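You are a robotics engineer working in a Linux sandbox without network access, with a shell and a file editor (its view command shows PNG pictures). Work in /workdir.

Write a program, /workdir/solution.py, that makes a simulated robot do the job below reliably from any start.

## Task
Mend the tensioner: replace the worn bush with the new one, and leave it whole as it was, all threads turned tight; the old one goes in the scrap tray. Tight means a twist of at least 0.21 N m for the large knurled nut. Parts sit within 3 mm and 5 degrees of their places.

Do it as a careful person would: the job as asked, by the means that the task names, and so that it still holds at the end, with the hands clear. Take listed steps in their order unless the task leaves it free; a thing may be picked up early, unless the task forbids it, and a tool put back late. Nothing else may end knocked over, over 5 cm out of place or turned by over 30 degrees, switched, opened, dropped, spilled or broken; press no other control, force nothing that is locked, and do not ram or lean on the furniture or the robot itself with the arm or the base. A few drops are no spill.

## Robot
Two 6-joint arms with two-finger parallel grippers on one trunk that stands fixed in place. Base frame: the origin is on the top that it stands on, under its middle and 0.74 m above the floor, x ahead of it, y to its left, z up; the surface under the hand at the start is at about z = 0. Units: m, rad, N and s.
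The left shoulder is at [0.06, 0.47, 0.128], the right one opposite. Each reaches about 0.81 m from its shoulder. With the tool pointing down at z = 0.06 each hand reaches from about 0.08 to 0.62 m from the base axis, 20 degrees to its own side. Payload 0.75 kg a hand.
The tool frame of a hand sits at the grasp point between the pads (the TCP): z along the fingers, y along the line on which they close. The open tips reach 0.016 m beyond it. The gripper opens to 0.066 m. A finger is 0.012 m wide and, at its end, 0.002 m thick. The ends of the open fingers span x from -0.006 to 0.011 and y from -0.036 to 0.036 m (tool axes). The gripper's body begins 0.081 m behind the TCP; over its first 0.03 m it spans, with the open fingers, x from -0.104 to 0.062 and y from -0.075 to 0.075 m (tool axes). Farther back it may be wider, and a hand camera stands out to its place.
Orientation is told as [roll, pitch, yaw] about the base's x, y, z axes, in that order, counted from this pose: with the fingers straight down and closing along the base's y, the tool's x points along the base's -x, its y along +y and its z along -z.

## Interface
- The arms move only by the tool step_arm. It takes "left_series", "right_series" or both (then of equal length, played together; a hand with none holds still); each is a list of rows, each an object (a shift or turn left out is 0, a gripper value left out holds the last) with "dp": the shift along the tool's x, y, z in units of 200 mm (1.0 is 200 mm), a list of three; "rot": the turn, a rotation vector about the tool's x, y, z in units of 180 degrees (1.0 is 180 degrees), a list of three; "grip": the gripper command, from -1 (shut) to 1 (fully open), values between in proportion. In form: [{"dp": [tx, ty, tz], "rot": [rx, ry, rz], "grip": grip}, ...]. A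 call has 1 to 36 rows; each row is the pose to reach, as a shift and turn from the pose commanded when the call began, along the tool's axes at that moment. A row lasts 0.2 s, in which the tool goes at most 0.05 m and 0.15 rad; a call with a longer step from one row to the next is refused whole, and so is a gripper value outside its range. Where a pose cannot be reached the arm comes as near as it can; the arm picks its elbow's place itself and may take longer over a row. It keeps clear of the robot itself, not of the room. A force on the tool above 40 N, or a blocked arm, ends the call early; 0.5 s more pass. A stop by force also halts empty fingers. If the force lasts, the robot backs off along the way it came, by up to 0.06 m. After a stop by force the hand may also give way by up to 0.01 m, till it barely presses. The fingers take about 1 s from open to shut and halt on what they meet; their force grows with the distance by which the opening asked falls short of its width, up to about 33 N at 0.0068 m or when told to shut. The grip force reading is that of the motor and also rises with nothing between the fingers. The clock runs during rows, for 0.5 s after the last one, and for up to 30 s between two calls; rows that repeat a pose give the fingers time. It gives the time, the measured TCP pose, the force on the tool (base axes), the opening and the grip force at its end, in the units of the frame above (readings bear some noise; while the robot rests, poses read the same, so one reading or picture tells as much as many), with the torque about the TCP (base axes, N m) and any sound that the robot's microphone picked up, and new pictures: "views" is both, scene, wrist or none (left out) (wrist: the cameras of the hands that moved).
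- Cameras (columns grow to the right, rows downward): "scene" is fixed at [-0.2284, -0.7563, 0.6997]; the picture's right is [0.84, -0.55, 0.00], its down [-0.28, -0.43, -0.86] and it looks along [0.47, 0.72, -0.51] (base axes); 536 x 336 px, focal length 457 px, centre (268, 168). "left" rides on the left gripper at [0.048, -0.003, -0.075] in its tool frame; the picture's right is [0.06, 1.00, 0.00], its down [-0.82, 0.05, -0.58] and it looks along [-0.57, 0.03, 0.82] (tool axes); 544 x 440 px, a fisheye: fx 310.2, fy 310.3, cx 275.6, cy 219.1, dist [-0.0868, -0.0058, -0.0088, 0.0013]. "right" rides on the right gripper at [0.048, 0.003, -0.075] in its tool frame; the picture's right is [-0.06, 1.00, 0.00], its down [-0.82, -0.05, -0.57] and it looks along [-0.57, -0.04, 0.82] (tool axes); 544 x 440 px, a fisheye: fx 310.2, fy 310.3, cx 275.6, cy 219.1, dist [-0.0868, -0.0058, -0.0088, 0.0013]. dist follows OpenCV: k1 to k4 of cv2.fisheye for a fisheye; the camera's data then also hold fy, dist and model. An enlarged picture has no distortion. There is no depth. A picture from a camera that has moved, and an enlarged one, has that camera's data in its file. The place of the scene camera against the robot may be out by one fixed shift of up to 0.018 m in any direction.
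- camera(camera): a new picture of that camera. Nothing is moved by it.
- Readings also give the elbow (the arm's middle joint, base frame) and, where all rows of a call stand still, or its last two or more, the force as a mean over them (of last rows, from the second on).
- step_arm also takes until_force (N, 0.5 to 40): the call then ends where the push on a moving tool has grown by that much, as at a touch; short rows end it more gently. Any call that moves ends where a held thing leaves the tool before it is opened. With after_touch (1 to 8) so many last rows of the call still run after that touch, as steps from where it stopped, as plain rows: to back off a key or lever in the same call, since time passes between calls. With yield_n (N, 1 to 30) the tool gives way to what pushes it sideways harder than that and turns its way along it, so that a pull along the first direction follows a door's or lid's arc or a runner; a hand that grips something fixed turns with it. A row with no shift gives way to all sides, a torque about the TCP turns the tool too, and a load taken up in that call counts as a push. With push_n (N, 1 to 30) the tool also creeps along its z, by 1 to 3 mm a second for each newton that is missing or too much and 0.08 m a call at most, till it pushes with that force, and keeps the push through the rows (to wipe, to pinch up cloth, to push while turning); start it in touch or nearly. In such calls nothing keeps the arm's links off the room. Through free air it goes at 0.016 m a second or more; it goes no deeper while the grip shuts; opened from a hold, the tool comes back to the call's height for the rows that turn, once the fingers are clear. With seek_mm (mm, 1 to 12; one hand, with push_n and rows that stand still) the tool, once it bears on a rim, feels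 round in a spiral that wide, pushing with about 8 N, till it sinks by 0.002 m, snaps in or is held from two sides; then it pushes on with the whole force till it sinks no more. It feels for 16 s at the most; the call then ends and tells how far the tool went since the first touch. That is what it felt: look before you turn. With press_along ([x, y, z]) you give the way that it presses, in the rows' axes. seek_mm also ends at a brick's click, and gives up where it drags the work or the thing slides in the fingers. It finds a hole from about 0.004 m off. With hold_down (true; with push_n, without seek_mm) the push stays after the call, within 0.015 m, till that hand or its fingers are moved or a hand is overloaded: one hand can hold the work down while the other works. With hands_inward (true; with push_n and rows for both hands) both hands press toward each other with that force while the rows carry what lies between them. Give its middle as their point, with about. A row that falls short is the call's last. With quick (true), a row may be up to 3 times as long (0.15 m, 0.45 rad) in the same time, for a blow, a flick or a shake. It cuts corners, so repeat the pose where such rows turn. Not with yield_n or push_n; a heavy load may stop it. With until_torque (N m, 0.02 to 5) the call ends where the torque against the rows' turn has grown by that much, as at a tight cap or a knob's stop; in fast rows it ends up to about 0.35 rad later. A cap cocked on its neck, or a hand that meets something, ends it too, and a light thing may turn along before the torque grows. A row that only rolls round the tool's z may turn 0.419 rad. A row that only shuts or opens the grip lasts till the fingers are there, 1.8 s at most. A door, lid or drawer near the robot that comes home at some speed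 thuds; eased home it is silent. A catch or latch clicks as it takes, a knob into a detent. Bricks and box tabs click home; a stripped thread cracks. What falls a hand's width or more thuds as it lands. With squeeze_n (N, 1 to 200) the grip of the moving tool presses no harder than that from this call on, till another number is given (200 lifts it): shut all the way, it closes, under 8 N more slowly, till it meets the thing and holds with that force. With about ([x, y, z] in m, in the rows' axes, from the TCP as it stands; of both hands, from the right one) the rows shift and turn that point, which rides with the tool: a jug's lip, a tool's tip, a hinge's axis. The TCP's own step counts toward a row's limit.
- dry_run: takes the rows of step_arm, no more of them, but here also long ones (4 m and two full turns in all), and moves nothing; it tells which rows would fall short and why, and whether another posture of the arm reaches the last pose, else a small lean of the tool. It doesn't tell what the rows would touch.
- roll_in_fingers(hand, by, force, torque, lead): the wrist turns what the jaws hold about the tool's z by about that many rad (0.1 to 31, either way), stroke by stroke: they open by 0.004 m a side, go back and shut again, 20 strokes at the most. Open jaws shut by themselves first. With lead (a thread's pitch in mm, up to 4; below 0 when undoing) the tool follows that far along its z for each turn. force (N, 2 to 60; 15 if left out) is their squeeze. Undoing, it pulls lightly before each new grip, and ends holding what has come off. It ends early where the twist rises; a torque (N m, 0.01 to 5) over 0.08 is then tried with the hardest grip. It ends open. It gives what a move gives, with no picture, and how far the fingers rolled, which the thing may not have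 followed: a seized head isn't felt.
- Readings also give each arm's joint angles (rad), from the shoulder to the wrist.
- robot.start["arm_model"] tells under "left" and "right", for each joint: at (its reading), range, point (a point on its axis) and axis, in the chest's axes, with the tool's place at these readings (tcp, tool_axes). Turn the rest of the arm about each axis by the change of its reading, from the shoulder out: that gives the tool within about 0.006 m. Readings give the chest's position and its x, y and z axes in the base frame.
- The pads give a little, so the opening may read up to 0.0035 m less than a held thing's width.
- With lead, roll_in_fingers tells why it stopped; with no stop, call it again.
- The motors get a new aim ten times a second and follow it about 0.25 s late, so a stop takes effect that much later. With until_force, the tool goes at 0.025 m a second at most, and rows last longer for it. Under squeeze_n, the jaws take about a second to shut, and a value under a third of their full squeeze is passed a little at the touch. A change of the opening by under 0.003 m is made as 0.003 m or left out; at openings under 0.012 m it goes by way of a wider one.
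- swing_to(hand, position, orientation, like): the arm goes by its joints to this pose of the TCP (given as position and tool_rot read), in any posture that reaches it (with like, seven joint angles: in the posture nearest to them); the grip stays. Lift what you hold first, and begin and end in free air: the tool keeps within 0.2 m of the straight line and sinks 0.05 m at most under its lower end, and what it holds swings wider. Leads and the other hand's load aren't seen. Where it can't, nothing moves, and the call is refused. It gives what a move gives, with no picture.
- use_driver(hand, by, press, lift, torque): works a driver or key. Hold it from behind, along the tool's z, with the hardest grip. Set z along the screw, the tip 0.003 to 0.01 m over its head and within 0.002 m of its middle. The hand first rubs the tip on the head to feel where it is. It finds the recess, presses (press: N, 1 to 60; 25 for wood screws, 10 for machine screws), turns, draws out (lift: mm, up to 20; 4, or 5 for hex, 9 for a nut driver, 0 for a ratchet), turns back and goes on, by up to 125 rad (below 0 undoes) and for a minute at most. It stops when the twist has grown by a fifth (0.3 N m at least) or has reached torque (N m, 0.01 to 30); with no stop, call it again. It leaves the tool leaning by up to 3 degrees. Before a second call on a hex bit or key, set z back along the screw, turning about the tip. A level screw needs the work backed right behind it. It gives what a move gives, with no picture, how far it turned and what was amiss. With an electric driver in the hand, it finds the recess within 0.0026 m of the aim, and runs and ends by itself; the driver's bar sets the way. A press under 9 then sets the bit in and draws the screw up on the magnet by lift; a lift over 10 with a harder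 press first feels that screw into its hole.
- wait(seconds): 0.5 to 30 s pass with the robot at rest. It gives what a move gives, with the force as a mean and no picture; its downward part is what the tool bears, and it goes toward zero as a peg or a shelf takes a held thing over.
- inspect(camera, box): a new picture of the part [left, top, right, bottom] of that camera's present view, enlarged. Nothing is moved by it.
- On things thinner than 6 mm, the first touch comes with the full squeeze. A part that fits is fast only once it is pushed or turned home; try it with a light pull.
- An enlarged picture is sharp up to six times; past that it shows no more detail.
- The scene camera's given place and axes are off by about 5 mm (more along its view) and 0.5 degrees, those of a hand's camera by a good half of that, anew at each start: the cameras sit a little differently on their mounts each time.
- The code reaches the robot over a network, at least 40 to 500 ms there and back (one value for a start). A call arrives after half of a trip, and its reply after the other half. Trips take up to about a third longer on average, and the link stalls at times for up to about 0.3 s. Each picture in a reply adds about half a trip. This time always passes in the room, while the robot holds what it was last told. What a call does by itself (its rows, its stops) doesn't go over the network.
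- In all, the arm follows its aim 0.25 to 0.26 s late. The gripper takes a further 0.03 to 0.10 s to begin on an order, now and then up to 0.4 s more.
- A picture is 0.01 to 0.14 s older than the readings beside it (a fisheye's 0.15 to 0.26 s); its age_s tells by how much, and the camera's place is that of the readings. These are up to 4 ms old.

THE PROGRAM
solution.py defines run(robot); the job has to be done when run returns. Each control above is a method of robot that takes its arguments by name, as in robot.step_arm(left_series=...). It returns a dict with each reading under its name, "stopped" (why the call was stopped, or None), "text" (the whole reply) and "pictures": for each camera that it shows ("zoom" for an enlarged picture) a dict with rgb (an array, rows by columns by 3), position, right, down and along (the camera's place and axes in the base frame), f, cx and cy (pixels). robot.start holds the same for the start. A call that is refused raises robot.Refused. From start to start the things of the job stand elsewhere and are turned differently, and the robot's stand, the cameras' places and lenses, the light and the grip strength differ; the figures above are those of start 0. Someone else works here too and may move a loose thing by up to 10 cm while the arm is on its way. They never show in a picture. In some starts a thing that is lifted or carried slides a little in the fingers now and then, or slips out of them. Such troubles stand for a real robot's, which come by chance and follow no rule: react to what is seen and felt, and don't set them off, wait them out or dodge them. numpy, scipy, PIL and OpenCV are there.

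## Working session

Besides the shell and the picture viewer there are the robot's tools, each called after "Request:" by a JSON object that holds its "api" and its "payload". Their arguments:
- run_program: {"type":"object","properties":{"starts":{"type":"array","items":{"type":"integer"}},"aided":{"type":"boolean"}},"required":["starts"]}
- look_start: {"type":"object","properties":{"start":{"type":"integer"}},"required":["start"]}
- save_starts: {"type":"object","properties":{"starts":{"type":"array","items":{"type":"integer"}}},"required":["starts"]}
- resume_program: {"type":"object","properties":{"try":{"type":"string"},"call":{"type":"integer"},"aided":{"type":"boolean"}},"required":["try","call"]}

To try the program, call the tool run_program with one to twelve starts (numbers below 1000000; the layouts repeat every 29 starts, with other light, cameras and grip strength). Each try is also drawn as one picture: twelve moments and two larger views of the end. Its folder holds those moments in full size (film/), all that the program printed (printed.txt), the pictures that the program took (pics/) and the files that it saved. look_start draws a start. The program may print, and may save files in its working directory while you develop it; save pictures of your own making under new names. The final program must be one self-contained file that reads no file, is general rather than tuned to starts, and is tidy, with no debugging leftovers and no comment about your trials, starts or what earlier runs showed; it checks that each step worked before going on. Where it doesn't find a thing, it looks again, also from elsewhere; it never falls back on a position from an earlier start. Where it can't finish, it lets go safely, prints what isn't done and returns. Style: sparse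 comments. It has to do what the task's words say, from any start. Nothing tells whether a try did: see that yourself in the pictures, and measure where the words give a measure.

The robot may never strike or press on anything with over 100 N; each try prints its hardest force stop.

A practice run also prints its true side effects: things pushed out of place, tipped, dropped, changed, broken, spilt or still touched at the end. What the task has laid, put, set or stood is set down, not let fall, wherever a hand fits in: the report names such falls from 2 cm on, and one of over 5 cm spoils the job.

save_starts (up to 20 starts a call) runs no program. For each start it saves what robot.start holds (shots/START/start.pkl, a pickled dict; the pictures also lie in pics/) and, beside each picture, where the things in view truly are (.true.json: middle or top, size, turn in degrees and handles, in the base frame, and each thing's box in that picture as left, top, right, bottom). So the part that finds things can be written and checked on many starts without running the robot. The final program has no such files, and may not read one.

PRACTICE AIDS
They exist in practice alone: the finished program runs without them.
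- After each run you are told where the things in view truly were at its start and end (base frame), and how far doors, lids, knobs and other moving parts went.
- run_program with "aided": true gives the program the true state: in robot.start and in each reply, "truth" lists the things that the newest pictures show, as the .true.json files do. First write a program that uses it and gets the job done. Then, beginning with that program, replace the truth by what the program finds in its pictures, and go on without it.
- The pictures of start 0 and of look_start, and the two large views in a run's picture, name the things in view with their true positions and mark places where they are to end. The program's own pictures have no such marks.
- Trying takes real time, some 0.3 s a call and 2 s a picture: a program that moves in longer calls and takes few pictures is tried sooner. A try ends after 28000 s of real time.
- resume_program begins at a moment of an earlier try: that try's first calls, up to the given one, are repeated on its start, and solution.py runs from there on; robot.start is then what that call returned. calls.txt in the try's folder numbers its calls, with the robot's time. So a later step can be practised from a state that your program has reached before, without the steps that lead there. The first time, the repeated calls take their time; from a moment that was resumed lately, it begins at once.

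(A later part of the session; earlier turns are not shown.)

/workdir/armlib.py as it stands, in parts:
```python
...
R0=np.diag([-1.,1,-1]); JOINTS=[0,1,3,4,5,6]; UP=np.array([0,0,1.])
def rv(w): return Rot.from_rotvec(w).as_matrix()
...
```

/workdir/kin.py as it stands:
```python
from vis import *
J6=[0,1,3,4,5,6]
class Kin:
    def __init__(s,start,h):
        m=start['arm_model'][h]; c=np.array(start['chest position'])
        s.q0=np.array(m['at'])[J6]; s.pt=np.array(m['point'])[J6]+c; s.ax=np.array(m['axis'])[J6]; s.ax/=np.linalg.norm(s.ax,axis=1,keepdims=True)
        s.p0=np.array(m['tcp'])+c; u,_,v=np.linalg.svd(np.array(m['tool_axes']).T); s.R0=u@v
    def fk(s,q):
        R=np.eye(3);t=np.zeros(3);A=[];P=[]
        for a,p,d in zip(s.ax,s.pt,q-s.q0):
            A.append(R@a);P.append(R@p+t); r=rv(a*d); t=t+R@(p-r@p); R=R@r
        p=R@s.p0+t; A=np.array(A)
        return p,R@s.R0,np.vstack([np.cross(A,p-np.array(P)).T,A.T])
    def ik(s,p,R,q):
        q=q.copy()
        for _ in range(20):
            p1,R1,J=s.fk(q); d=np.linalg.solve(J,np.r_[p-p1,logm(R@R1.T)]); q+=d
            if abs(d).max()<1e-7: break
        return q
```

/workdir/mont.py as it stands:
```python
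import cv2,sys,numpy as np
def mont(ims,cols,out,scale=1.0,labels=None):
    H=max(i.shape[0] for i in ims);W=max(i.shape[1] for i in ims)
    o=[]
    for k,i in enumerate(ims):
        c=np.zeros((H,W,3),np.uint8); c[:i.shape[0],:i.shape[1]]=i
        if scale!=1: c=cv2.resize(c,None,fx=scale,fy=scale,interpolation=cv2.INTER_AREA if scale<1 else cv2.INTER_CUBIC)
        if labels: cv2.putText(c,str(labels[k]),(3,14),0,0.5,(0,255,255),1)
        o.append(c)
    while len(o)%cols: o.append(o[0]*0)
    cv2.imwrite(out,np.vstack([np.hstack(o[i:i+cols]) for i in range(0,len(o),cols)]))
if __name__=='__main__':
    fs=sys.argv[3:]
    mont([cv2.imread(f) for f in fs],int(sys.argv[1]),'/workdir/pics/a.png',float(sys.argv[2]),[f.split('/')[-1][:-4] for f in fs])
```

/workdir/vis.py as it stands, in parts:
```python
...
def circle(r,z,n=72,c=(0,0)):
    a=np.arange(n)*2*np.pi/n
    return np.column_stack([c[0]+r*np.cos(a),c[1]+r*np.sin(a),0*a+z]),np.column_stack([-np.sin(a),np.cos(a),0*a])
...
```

Request:
{"api": "run_program", "payload": {"starts": [14,18,19,1], "aided": true}}

```text
start 14: the program ran to its end; ended at 69 s after 72 calls; force stops 0; side effects: none; picture: runs/006_start14/film.png
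truly, at the start (base frame, m): jockey pulley middle [0.26, 0.09, 0.037], turned -90.0 degrees; new bush middle [0.161, 0.098, 0.017], turned 56.0 degrees; steel end collar middle [0.26, 0.09, 0.065], turned -90.0 degrees; large knurled nut middle [0.26, 0.09, 0.077], turned -90.0 degrees; worn bush middle [0.26, 0.09, 0.043], turned -90.0 degrees; scrap tray top [0.233, -0.179, 0.004], turned -55.0 degrees; scrap tray middle [0.233, -0.179, 0.015], turned -55.0 degrees; leaflet middle [0.518, 0.124, 0.133], turned -78.0 degrees; axle grease tin middle [0.65, 0.56, 0.035], turned -5.0 degrees
truly, at the end (base frame, m): jockey pulley middle [0.26, 0.09, 0.037], turned -90.0 degrees; new bush middle [0.161, 0.098, 0.017], turned 56.0 degrees; steel end collar middle [0.26, 0.09, 0.065], turned -90.0 degrees; large knurled nut middle [0.26, 0.09, 0.077], turned -90.0 degrees; worn bush middle [0.26, 0.09, 0.043], turned -90.0 degrees; scrap tray top [0.233, -0.179, 0.004], turned -55.0 degrees; leaflet middle [0.518, 0.124, 0.133], turned -78.0 degrees; scrap tray middle [0.233, -0.179, 0.015], turned -55.0 degrees
8  -2.886  -6.809] hi [ 0.491  8.805  4.824 14.04   2.657 -3.586] 
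    2 [ 0.256 -1.254  1.354] [-0.038 -0.005 -0.008] lo [ -5.553 -14.845  -8.708   9.788  -2.886  -6.809] hi [-0.149  7.395  4.824 13.843 -0.782 -4.063] 
    0 [0.566 0.173 0.661] [ 0.295  0.194 -0.013] lo [ -4.444 -14.845  -8.708   9.683  -9.843  -5.495] hi [-0.149  5.3    9.561 13.843 -0.782 -4.063] 
    1 [ 0.614  0.516 -0.766] [0.216 0.021 0.202] lo [ -4.444 -16.83   -8.708   9.683 -11.035  -5.495] hi [ 0.698  5.3   10.366 13.843 -0.782 -6.313] 
    2 [ 0.172  0.52  -1.287] [0.21  0.061 0.22 ] lo [ -4.444 -19.022  -8.708   9.683 -11.141  -8.171] hi [ 1.095  5.3   10.087 14.665 -0.782 -6.313] 
    0 [-0.693  0.478 -0.262] [-0.32  -0.211  0.19 ] lo [ -4.928 -15.014  -8.708   9.683  -4.431 -10.885] hi [ 1.095  5.3    4.043 14.665 -0.782 -6.313] 
    1 [ 1.045 -0.468  1.159] [-0.095 -0.152 -0.289] lo [ -4.235 -15.014  -6.297  10.644  -4.431  -7.14 ] hi [ 1.095  5.84   4.043 14.665 -1.71  -6.313] 
    2 [ 0.859 -1.061  0.612] [-0.418  0.021 -0.077] lo [ -4.235 -15.014  -6.297  10.644  -1.992  -7.14 ] hi [ 3.103  6.111  5.324 10.967 -1.71  -1.493] 
    0 [-1.142 -0.041 -0.682] [-0.243 -0.121  0.13 ] lo [ -4.235 -12.044 -11.53   10.111  -1.992  -7.14 ] hi [ 1.456  6.111  5.324 10.967  3.826 -4.566] 
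    1 [-0.425 -0.891  1.205] [-0.065 -0.035  0.089] lo [ -5.926 -12.044  -8.976   9.995  -1.992  -9.886] hi [ 1.456  6.435  5.324 10.967  1.843 -4.566] 
    2 [-0.458 -0.014 -0.496] [ 0.034 -0.136  0.057] lo [ -7.626 -12.044  -8.976   9.995  -0.028 -12.775] hi [ 1.456  7.049  3.371 10.967  1.843 -4.566] 
    0 [-1.932  1.218 -1.203] [ 0.403  0.056 -0.149] lo [ -7.626 -12.044 -12.893  11.407  -0.028 -12.775] hi [-1.281  7.81   3.371 10.967  0.059 -5.577] 
    1 [0.207 0.519 0.618] [ 0.307 -0.014 -0.297] lo [ -7.653 -12.044 -10.558  11.407  -4.603  -8.795] hi [-1.281  7.197  3.371 12.315  0.059 -5.577] 
    2 [ 0.702  1.712 -2.582] [0.249 0.116 0.028] lo [ -7.653 -12.728 -10.558  11.407  -1.951  -8.795] hi [-1.281  7.197 -1.713 12.27   0.059 -3.99 ] 
    0 [ 0.791 -0.161 -0.154] [-0.046  0.075 -0.134] lo [ -6.305 -12.728  -9.157  11.407  -1.951  -5.671] hi [-1.281  6.091 -1.713 11.613  0.074 -3.99 ] 
    1 [ 0.622 -0.006  0.014] [ 0.008  0.104 -0.135] lo [ -6.305 -13.771  -9.157  10.702  -1.951  -5.671] hi [-0.047  6.091 -0.081 11.613  0.074 -0.89 ] 
    2 [ 0.166  0.422 -0.93 ] [ 0.096  0.125 -0.081] lo [ -6.305 -14.581  -9.157  10.099  -1.672  -5.671] hi [ 0.78   6.091 -1.154 11.613  0.074  1.03 ]

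start 18: the program ran to its end; ended at 72 s after 72 calls; force stops 0; side effects: none; picture: runs/006_start18/film.png
truly, at the start (base frame, m): jockey pulley middle [0.26, 0.09, 0.037], turned -90.0 degrees; new bush middle [0.171, 0.081, 0.017], turned 155.0 degrees; steel end collar middle [0.26, 0.09, 0.065], turned -90.0 degrees; large knurled nut middle [0.26, 0.09, 0.077], turned -90.0 degrees; worn bush middle [0.26, 0.09, 0.043], turned -90.0 degrees; scrap tray top [0.325, -0.154, 0.004], turned -92.0 degrees; scrap tray middle [0.325, -0.154, 0.015], turned -92.0 degrees; leaflet middle [0.571, 0.076, 0.133], turned -79.0 degrees
truly, at the end (base frame, m): jockey pulley middle [0.26, 0.09, 0.037], turned -90.0 degrees; new bush middle [0.171, 0.081, 0.017], turned 155.0 degrees; large knurled nut middle [0.26, 0.09, 0.077], turned -90.0 degrees; worn bush middle [0.26, 0.09, 0.043], turned -90.0 degrees; scrap tray top [0.325, -0.154, 0.004], turned -92.0 degrees; scrap tray middle [0.325, -0.154, 0.015], turned -92.0 degrees; leaflet middle [0.571, 0.076, 0.133], turned -79.0 degrees
014  -3.955] hi [ 2.135  2.645 11.369  6.591  5.673 -0.042] 
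    2 [-0.685  1.001 -0.478] [0.184 0.002 0.06 ] lo [ -5.177 -18.887   2.201   2.004 -10.014  -3.955] hi [ 2.135  2.645  8.701  6.591  5.316 -1.849] 
    0 [-0.479 -0.654  2.048] [-0.371 -0.389  0.051] lo [ -7.447 -18.887   2.201   2.004  -6.816  -7.75 ] hi [ 2.135  7.935  6.563  8.475  5.316 -1.849] 
    1 [-0.355  1.686 -1.189] [ 0.127  0.521 -0.019] lo [ -3.928 -18.887   0.103   2.004  -6.816  -1.546] hi [ 2.135  7.178  6.563  3.319  3.457 -1.849] 
    2 [-0.25   0.497  0.73 ] [-0.04   0.129  0.055] lo [ -3.928 -17.214  -0.353   0.19   -8.461  -1.546] hi [ 3.076  7.178  6.563  3.319  3.457 -0.722] 
    0 [ 0.022 -2.007  3.242] [-0.607 -0.284  0.061] lo [ -5.406 -12.053  -0.353  -1.515  -7.437  -2.913] hi [ 3.076  7.178  8.436  3.319  3.457 -0.722] 
    1 [-0.886  0.757  0.607] [ 0.124 -0.071 -0.078] lo [ -6.903 -12.053  -0.353   0.322  -7.437  -4.382] hi [ 3.076  9.783  6.616  3.319  1.939 -0.722] 
    2 [ 0.372  1.151 -1.85 ] [ 0.179  0.153 -0.206] lo [ -4.783 -12.053  -2.138   0.322  -6.086   0.392] hi [ 3.076  7.356  6.616  3.044  1.939 -0.722] 
    0 [-1.059  0.21  -0.951] [ 0.198  0.164 -0.163] lo [ -4.783 -12.944  -3.398   0.088  -6.086   0.392] hi [ 1.699  7.356  6.616  3.044  0.958 -0.042] 
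    1 [ 1.111 -0.035  0.156] [-0.128 -0.207  0.065] lo [ -3.652 -12.602  -3.432   1.288  -3.65    0.392] hi [ 1.699  7.356  6.616  3.044  0.958 -0.042] 
    2 [ 0.445 -0.352 -0.458] [-0.109  0.072  0.148] lo [ -3.652 -12.602  -3.432   1.288  -3.65    0.392] hi [ 2.883  6.205  6.616  1.481  2.419 -0.042] 
    0 [-1.207 -0.665 -1.351] [ 0.324  0.06  -0.03 ] lo [ -3.652 -12.602  -1.667   2.306  -3.65    0.392] hi [ 0.141  2.749  6.616  1.481 -0.148 -2.323] 
    1 [-0.069 -0.062 -1.206] [ 0.392 -0.047 -0.048] lo [ -4.958 -15.931  -1.667   2.306  -6.407  -0.536] hi [ 0.141  2.749  8.409  3.991 -0.148 -2.323] 
    2 [ 1.245  0.766 -1.303] [ 0.067 -0.067  0.288] lo [ -3.137 -16.809  -1.667   2.306  -4.277  -2.872] hi [ 0.141  2.749  6.451  5.326 -0.148 -2.323] 
    0 [ 0.54   0.931 -1.042] [-0.157 -0.081 -0.114] lo [ -1.864 -16.809  -7.925   2.306  -4.277  -0.642] hi [ 0.141  5.331  6.451  5.742  5.846 -2.323] 
    1 [ 0.544 -0.078 -0.163] [-0.001  0.083 -0.086] lo [ -1.864 -16.809  -6.654   2.306  -4.277  -0.642] hi [ 1.173  4.257  6.451  5.742  5.355 -0.077] 
    2 [ 0.544 -0.073 -0.123] [-0.008  0.088 -0.05 ] lo [ -1.864 -17.832  -6.654   1.53   -4.813  -0.642] hi [2.277 4.257 7.75  5.742 5.355 1.825]

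start 19: the program ran to its end; ended at 77 s after 69 calls; force stops 0; side effects: none; picture: runs/006_start19/film.png
truly, at the start (base frame, m): jockey pulley middle [0.26, 0.09, 0.037], turned -90.0 degrees; new bush middle [0.341, 0.122, 0.017], turned -171.0 degrees; steel end collar middle [0.26, 0.09, 0.065], turned -90.0 degrees; large knurled nut middle [0.26, 0.09, 0.077], turned -90.0 degrees; worn bush middle [0.26, 0.09, 0.043], turned -90.0 degrees; scrap tray top [0.34, -0.149, 0.004], turned -121.0 degrees; scrap tray middle [0.34, -0.149, 0.015], turned -121.0 degrees; leaflet middle [0.584, 0.048, 0.133], turned -88.0 degrees
truly, at the end (base frame, m): jockey pulley middle [0.26, 0.09, 0.037], turned -90.0 degrees; new bush middle [0.341, 0.122, 0.017], turned -171.0 degrees; steel end collar middle [0.26, 0.09, 0.065], turned -90.0 degrees; large knurled nut middle [0.26, 0.09, 0.077], turned -90.0 degrees; worn bush middle [0.26, 0.09, 0.043], turned -90.0 degrees; scrap tray top [0.34, -0.149, 0.004], turned -121.0 degrees; scrap tray middle [0.34, -0.149, 0.015], turned -121.0 degrees; leaflet middle [0.584, 0.048, 0.133], turned -88.0 degrees
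572 -10.654   3.947  -4.582  -5.339] hi [1.682 8.326 6.169 9.097 3.006 1.187] 
    2 [-0.325  1.685 -0.827] [0.403 0.127 0.266] lo [ -4.422 -16.782 -10.654   3.947  -4.582  -5.339] hi [ 1.682  8.326  4.41   9.097 -0.067 -2.002] 
    0 [ 0.922 -0.691 -1.017] [-0.147 -0.077  0.168] lo [ -3.57  -16.782 -10.654   3.947  -0.779  -6.461] hi [ 1.682  6.203  4.753  8.919 -0.067 -2.002] 
    1 [-0.214  0.115 -1.647] [ 0.278  0.011 -0.071] lo [ -3.57  -19.874 -10.654   5.864  -0.779  -7.626] hi [ 0.564  6.203  4.802  8.919  0.017 -2.002] 
    2 [ 0.201 -0.563  0.766] [-0.127 -0.247 -0.075] lo [ -4.729 -18.538 -10.654   5.864  -0.779  -8.811] hi [ 0.564  6.203  4.802 10.901  0.017 -2.002] 
    0 [ 0.8   -0.579  2.243] [-0.123 -0.249 -0.081] lo [ -5.02  -16.043 -10.654   5.864  -3.018  -9.042] hi [ 0.564  6.203  7.539 12.758  0.017 -2.002] 
    1 [ 0.424 -0.177  0.047] [-0.195  0.062 -0.235] lo [ -3.365 -16.043 -10.654   5.864  -1.609  -3.339] hi [ 0.564  6.331  7.495 10.431  0.017 -2.002] 
    2 [-0.079  0.696 -1.449] [ 0.103  0.273 -0.21 ] lo [ -3.365 -16.043 -10.654   3.581  -1.609  -3.339] hi [ 2.403  6.331  7.495 10.431  0.237  3.558] 
    0 [ 0.818 -2.116  1.42 ] [-0.097 -0.177 -0.159] lo [ -3.365 -18.529  -4.202   4.7    -1.609  -3.339] hi [ 0.645  6.331  7.495 10.431 -1.511  3.414] 
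    1 [-0.026  0.061  0.682] [-0.172 -0.206 -0.046] lo [ -3.815 -15.929  -4.202   4.7     0.426  -3.49 ] hi [ 0.645  6.331  6.038 11.298 -1.511  3.414] 
    2 [0.019 0.266 0.193] [-0.248  0.072 -0.06 ] lo [ -2.03  -15.929  -5.903   4.7     0.426  -0.201] hi [0.645 8.138 6.038 8.703 0.332 3.414] 
    0 [ 0.576 -0.82  -1.817] [0.308 0.026 0.163] lo [ -2.03  -15.929  -2.125   6.054   0.426  -0.201] hi [ 0.32   2.469  6.038  8.703 -1.692  1.041] 
    1 [ 0.321  0.054 -2.29 ] [0.505 0.104 0.182] lo [ -2.208 -21.47   -2.125   6.054  -3.078  -2.47 ] hi [ 0.32   2.469  8.581 10.117 -1.692  1.041] 
    2 [-0.504  0.729 -1.315] [0.191 0.087 0.162] lo [ -2.525 -22.002  -2.125   6.054  -3.135  -4.808] hi [ 0.32   2.469  6.288 10.232 -1.692  1.041] 
    0 [-1.051  0.23  -0.486] [-0.085 -0.027 -0.192] lo [ -3.893 -22.002  -6.68    6.054  -3.135  -4.039] hi [ 0.32   4.744  6.288 10.218  1.721  1.041] 
    1 [ 0.258 -0.    -0.523] [0.098 0.245 0.07 ] lo [ -2.554 -22.002  -4.651   6.054  -3.135  -4.039] hi [ 0.32   2.546  6.288 10.218 -0.446  2.024] 
    2 [ 0.124 -0.018  0.191] [0.007 0.193 0.173] lo [ -2.554 -22.953  -4.651   3.862  -5.235  -4.039] hi [ 1.504  2.546  8.196 10.218 -0.446  1.592]

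start 1: the program ran to its end; ended at 72 s after 72 calls; force stops 0; side effects: none; picture: runs/006_start1/film.png
truly, at the start (base frame, m): jockey pulley middle [0.26, 0.09, 0.037], turned -90.0 degrees; new bush middle [0.364, 0.068, 0.017], turned 170.0 degrees; steel end collar middle [0.26, 0.09, 0.065], turned -90.0 degrees; large knurled nut middle [0.26, 0.09, 0.077], turned -90.0 degrees; worn bush middle [0.26, 0.09, 0.043], turned -90.0 degrees; scrap tray top [0.298, -0.141, 0.004], turned -80.0 degrees; scrap tray middle [0.298, -0.141, 0.015], turned -80.0 degrees; leaflet middle [0.569, 0.176, 0.133], turned -95.0 degrees
truly, at the end (base frame, m): jockey pulley middle [0.26, 0.09, 0.037], turned -90.0 degrees; new bush middle [0.364, 0.068, 0.017], turned 170.0 degrees; steel end collar middle [0.26, 0.09, 0.065], turned -90.0 degrees; large knurled nut middle [0.26, 0.09, 0.077], turned -90.0 degrees; worn bush middle [0.26, 0.09, 0.043], turned -90.0 degrees; scrap tray top [0.298, -0.141, 0.004], turned -80.0 degrees; scrap tray middle [0.298, -0.141, 0.015], turned -80.0 degrees; leaflet middle [0.569, 0.176, 0.133], turned -95.0 degrees
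  1.923 -21.212  -6.312   3.865  -6.973  -2.883] hi [ 4.683  6.426 11.161  7.2   -2.859  1.688] 
    2 [-0.776  0.053  0.532] [-0.149 -0.185 -0.137] lo [  1.923 -18.192  -6.312   4.946  -6.973  -2.883] hi [ 3.021  6.426  8.291  7.2   -0.297  1.688] 
    0 [-1.731  0.612 -0.541] [-0.093 -0.133 -0.063] lo [ -0.624 -18.192  -6.312   4.946  -2.284  -5.092] hi [ 3.021  9.79   2.056  8.093 -0.297  1.688] 
    1 [-1.286  0.64  -2.638] [ 0.215  0.159 -0.208] lo [ -1.889 -18.192 -10.016   4.946  -2.284  -3.684] hi [3.021 7.478 2.056 7.806 2.467 1.688] 
    2 [ 0.52  -1.193  0.41 ] [-0.196  0.027  0.014] lo [ -1.424 -19.284  -7.371   3.182  -2.284  -3.684] hi [3.021 7.478 2.056 7.806 2.766 2.814] 
    0 [ 3.08  -1.047  2.693] [-0.421 -0.36   0.099] lo [  2.087 -17.582  -7.371   3.833  -2.23   -1.707] hi [3.021 7.478 7.039 7.806 2.766 2.814] 
    1 [ 0.376  0.758 -0.322] [ 0.079 -0.025  0.251] lo [  2.087 -17.582  -7.371   3.833  -2.23   -1.707] hi [4.069 7.545 6.076 8.749 2.766 0.315] 
    2 [ 0.004 -0.346 -0.774] [ 0.039  0.265 -0.227] lo [  2.087 -17.582  -5.705   3.833  -2.23    3.406] hi [5.028 7.545 6.076 6.032 1.644 0.315] 
    0 [-1.628  2.752  2.105] [-0.05   0.01  -0.007] lo [  2.087  -8.878 -10.959   3.358  -2.23    3.406] hi [ 5.857  7.545  6.076  6.032 -1.382  1.366] 
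    1 [-0.529  1.387  2.086] [-0.442 -0.285  0.07 ] lo [  2.087  -8.878 -16.154   3.036   0.784   3.406] hi [ 6.803 16.145  6.076  6.032 -1.382  1.548] 
    2 [ 0.583 -1.056 -0.435] [-0.154 -0.1   -0.092] lo [  2.087  -8.878 -15.388   2.925   0.784   3.406] hi [ 6.582 14.622  6.076  6.032  1.62   2.479] 
    0 [-0.669 -3.738 -2.905] [ 0.113 -0.023 -0.131] lo [ 2.087 -8.878 -9.054  3.985  0.784  3.406] hi [ 2.678  5.318  6.076  6.032  3.079 -0.311] 
    1 [-1.332 -2.258 -3.717] [ 0.49   0.122 -0.098] lo [ -1.956 -18.116  -9.054   3.985   0.784   0.484] hi [ 2.678  5.318 10.528  7.234  1.364 -0.311] 
    2 [-1.    -0.556 -2.152] [0.387 0.091 0.082] lo [ -4.324 -22.635  -9.054   3.985  -1.351  -2.87 ] hi [ 2.678  5.318 11.926  8.287  1.364 -0.311] 
    0 [ 0.883 -0.841 -0.194] [-0.093 -0.172  0.113] lo [ -4.193 -22.635  -6.981   3.985  -1.351  -4.436] hi [ 2.678  3.751 11.926  9.501  2.706 -0.311] 
    1 [-0.201  0.519  0.169] [0.301 0.117 0.156] lo [ -4.193 -24.065  -6.981   3.985  -1.351  -6.009] hi [ 2.678  3.751 14.153  9.556 -2.135 -0.311] 
    2 [-0.472  1.    -0.315] [0.404 0.183 0.163] lo [ -4.193 -25.407  -6.981   3.985  -6.357  -7.596] hi [ 2.678  3.751 14.963  9.556 -2.135 -0.311]
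```

```bash
cd /workdir; cat > plot.py <<'E'
import cv2,numpy as np
def panel(series,W=400,H=200,title='',yl=None):
    im=np.full((H,W,3),255,'u1')
    X=np.concatenate([np.asarray(s[0],float) for s in series]);Y=np.concatenate([np.asarray(s[1],float) for s in series])
    x0,x1=X.min(),X.max()+1e-9; y0,y1=yl or (Y.min(),Y.max()+1e-9)
    st=10**np.floor(np.log10((y1-y0)/2)); st*=1 if (y1-y0)/st<8 else 2 if (y1-y0)/st<14 else 5
    fy=lambda y:int(H-8-(y-y0)/(y1-y0)*(H-24))
    for y in np.arange(np.ceil(y0/st)*st,y1,st):
        cv2.line(im,(30,fy(y)),(W,fy(y)),(220,220,220)); cv2.putText(im,'%g'%round(y,6),(0,fy(y)+4),0,.35,(0,0,0))
    for s in series:
        pts=[(int(35+(x-x0)/(x1-x0)*(W-42)),fy(y)) for x,y in zip(s[0],s[1])]
        for p in pts: cv2.circle(im,p,s[3] if len(s)>3 else 2,s[2],-1)
        if len(s)>4 and len(pts)>1: cv2.polylines(im,[np.array(pts)],False,s[2])
    cv2.putText(im,title+' x:%.3g..%.3g'%(x0,x1),(35,11),0,.4,(0,0,0)); return im
E
cat > an5.py <<'E'
from kin import *
from plot import panel
from mont import mont
ims=[]
for j in range(6):
  for s in (14,18,19,1):
    log=pickle.load(open(f'runs/006_start{s}/log.pkl','rb'))
    M=[r for n,k,r in log if n=='note']
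    q1,qd,qc,q=[np.array([m[i][j] for m in M]) for i in (2,3,4,5)]
    mv=q-q1; e=(qc-q)*1e3; t=np.arange(len(e))
    S=[(t[m],e[m],c,z) for m,c,z in ((mv>0.02,(0,0,255),4),((mv>0.001)&(mv<=0.02),(0,0,255),2),(mv<-0.02,(255,0,0),4),((mv<-0.001)&(mv>=-0.02),(255,0,0),2),(abs(mv)<=0.001,(120,120,120),1))]
    ims.append(panel(S,400,170,f'{s} J{j+1}'))
mont(ims,4,'pics/a.png')
E
python3 an5.py
```

```text
(no output)
```

View /workdir/pics/a.png

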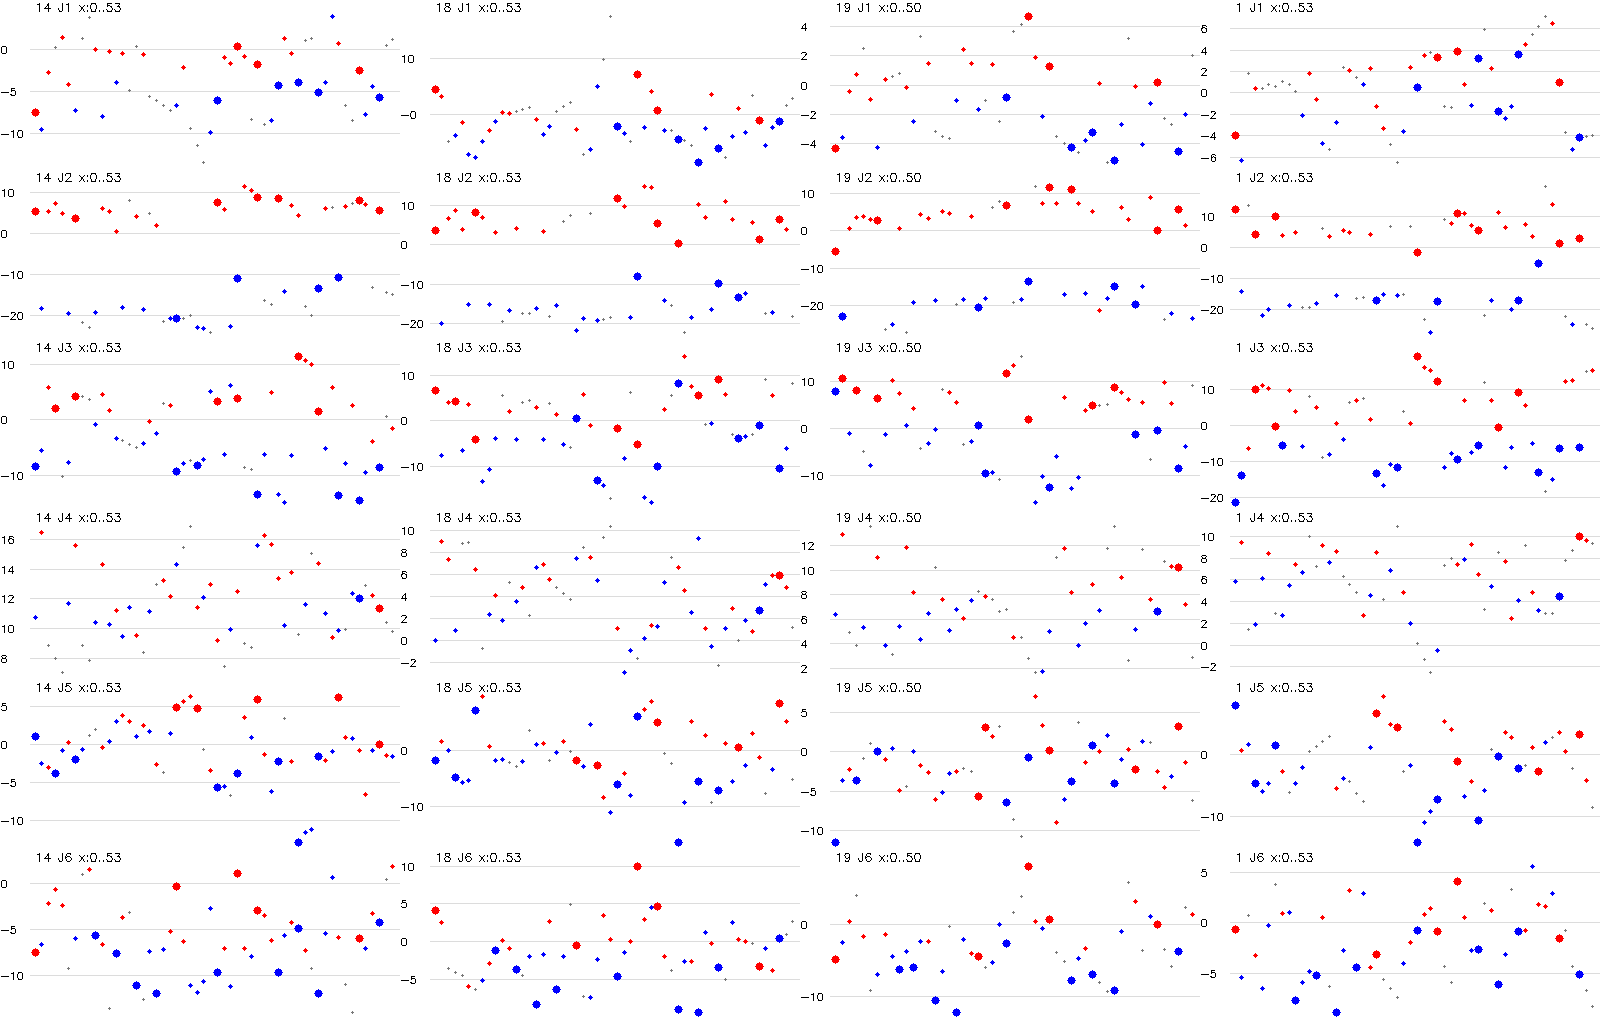

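```bash
cd /workdir; cat > an5.py <<'E'
from kin import *
from plot import panel
from mont import mont
D={}
for s in (14,18,19,1):
    log=pickle.load(open(f'runs/006_start{s}/log.pkl','rb')); st=log[0][2]; K=Kin(st,'left')
    Rc=R0.copy(); q=np.array(st['left_joint angles'])[J6]
    pc=np.array(st['left_position'])+[0,0,0.003]; L=[]
    for n,k,r in log:
        if n=='step_arm':
            row=k['left_series'][-1]; pc=pc+Rc@np.array(row['dp'])*0.2; Rc=Rc@rv(np.array(row['rot'])*np.pi)
        if n=='note': L.append((r[2],K.ik(pc,Rc,r[5]),r[5]))
    D[s]=np.array(L)
ims=[]
for j in range(6):
  for s in D:
    q1,qc,q=D[s][:,:,j].T
    mv=q-q1; e=(qc-q)*1e3; t=np.arange(len(e))
    S=[(t[m],e[m],c,z) for m,c,z in ((mv>0.02,(0,0,255),4),((mv>0.001)&(mv<=0.02),(0,0,255),2),(mv<-0.02,(255,0,0),4),((mv<-0.001)&(mv>=-0.02),(255,0,0),2),(abs(mv)<=0.001,(120,120,120),1))]
    ims.append(panel(S,400,170,f'{s} J{j+1}'))
mont(ims,4,'pics/a.png')
E
python3 an5.py
```

```text
(no output)
```

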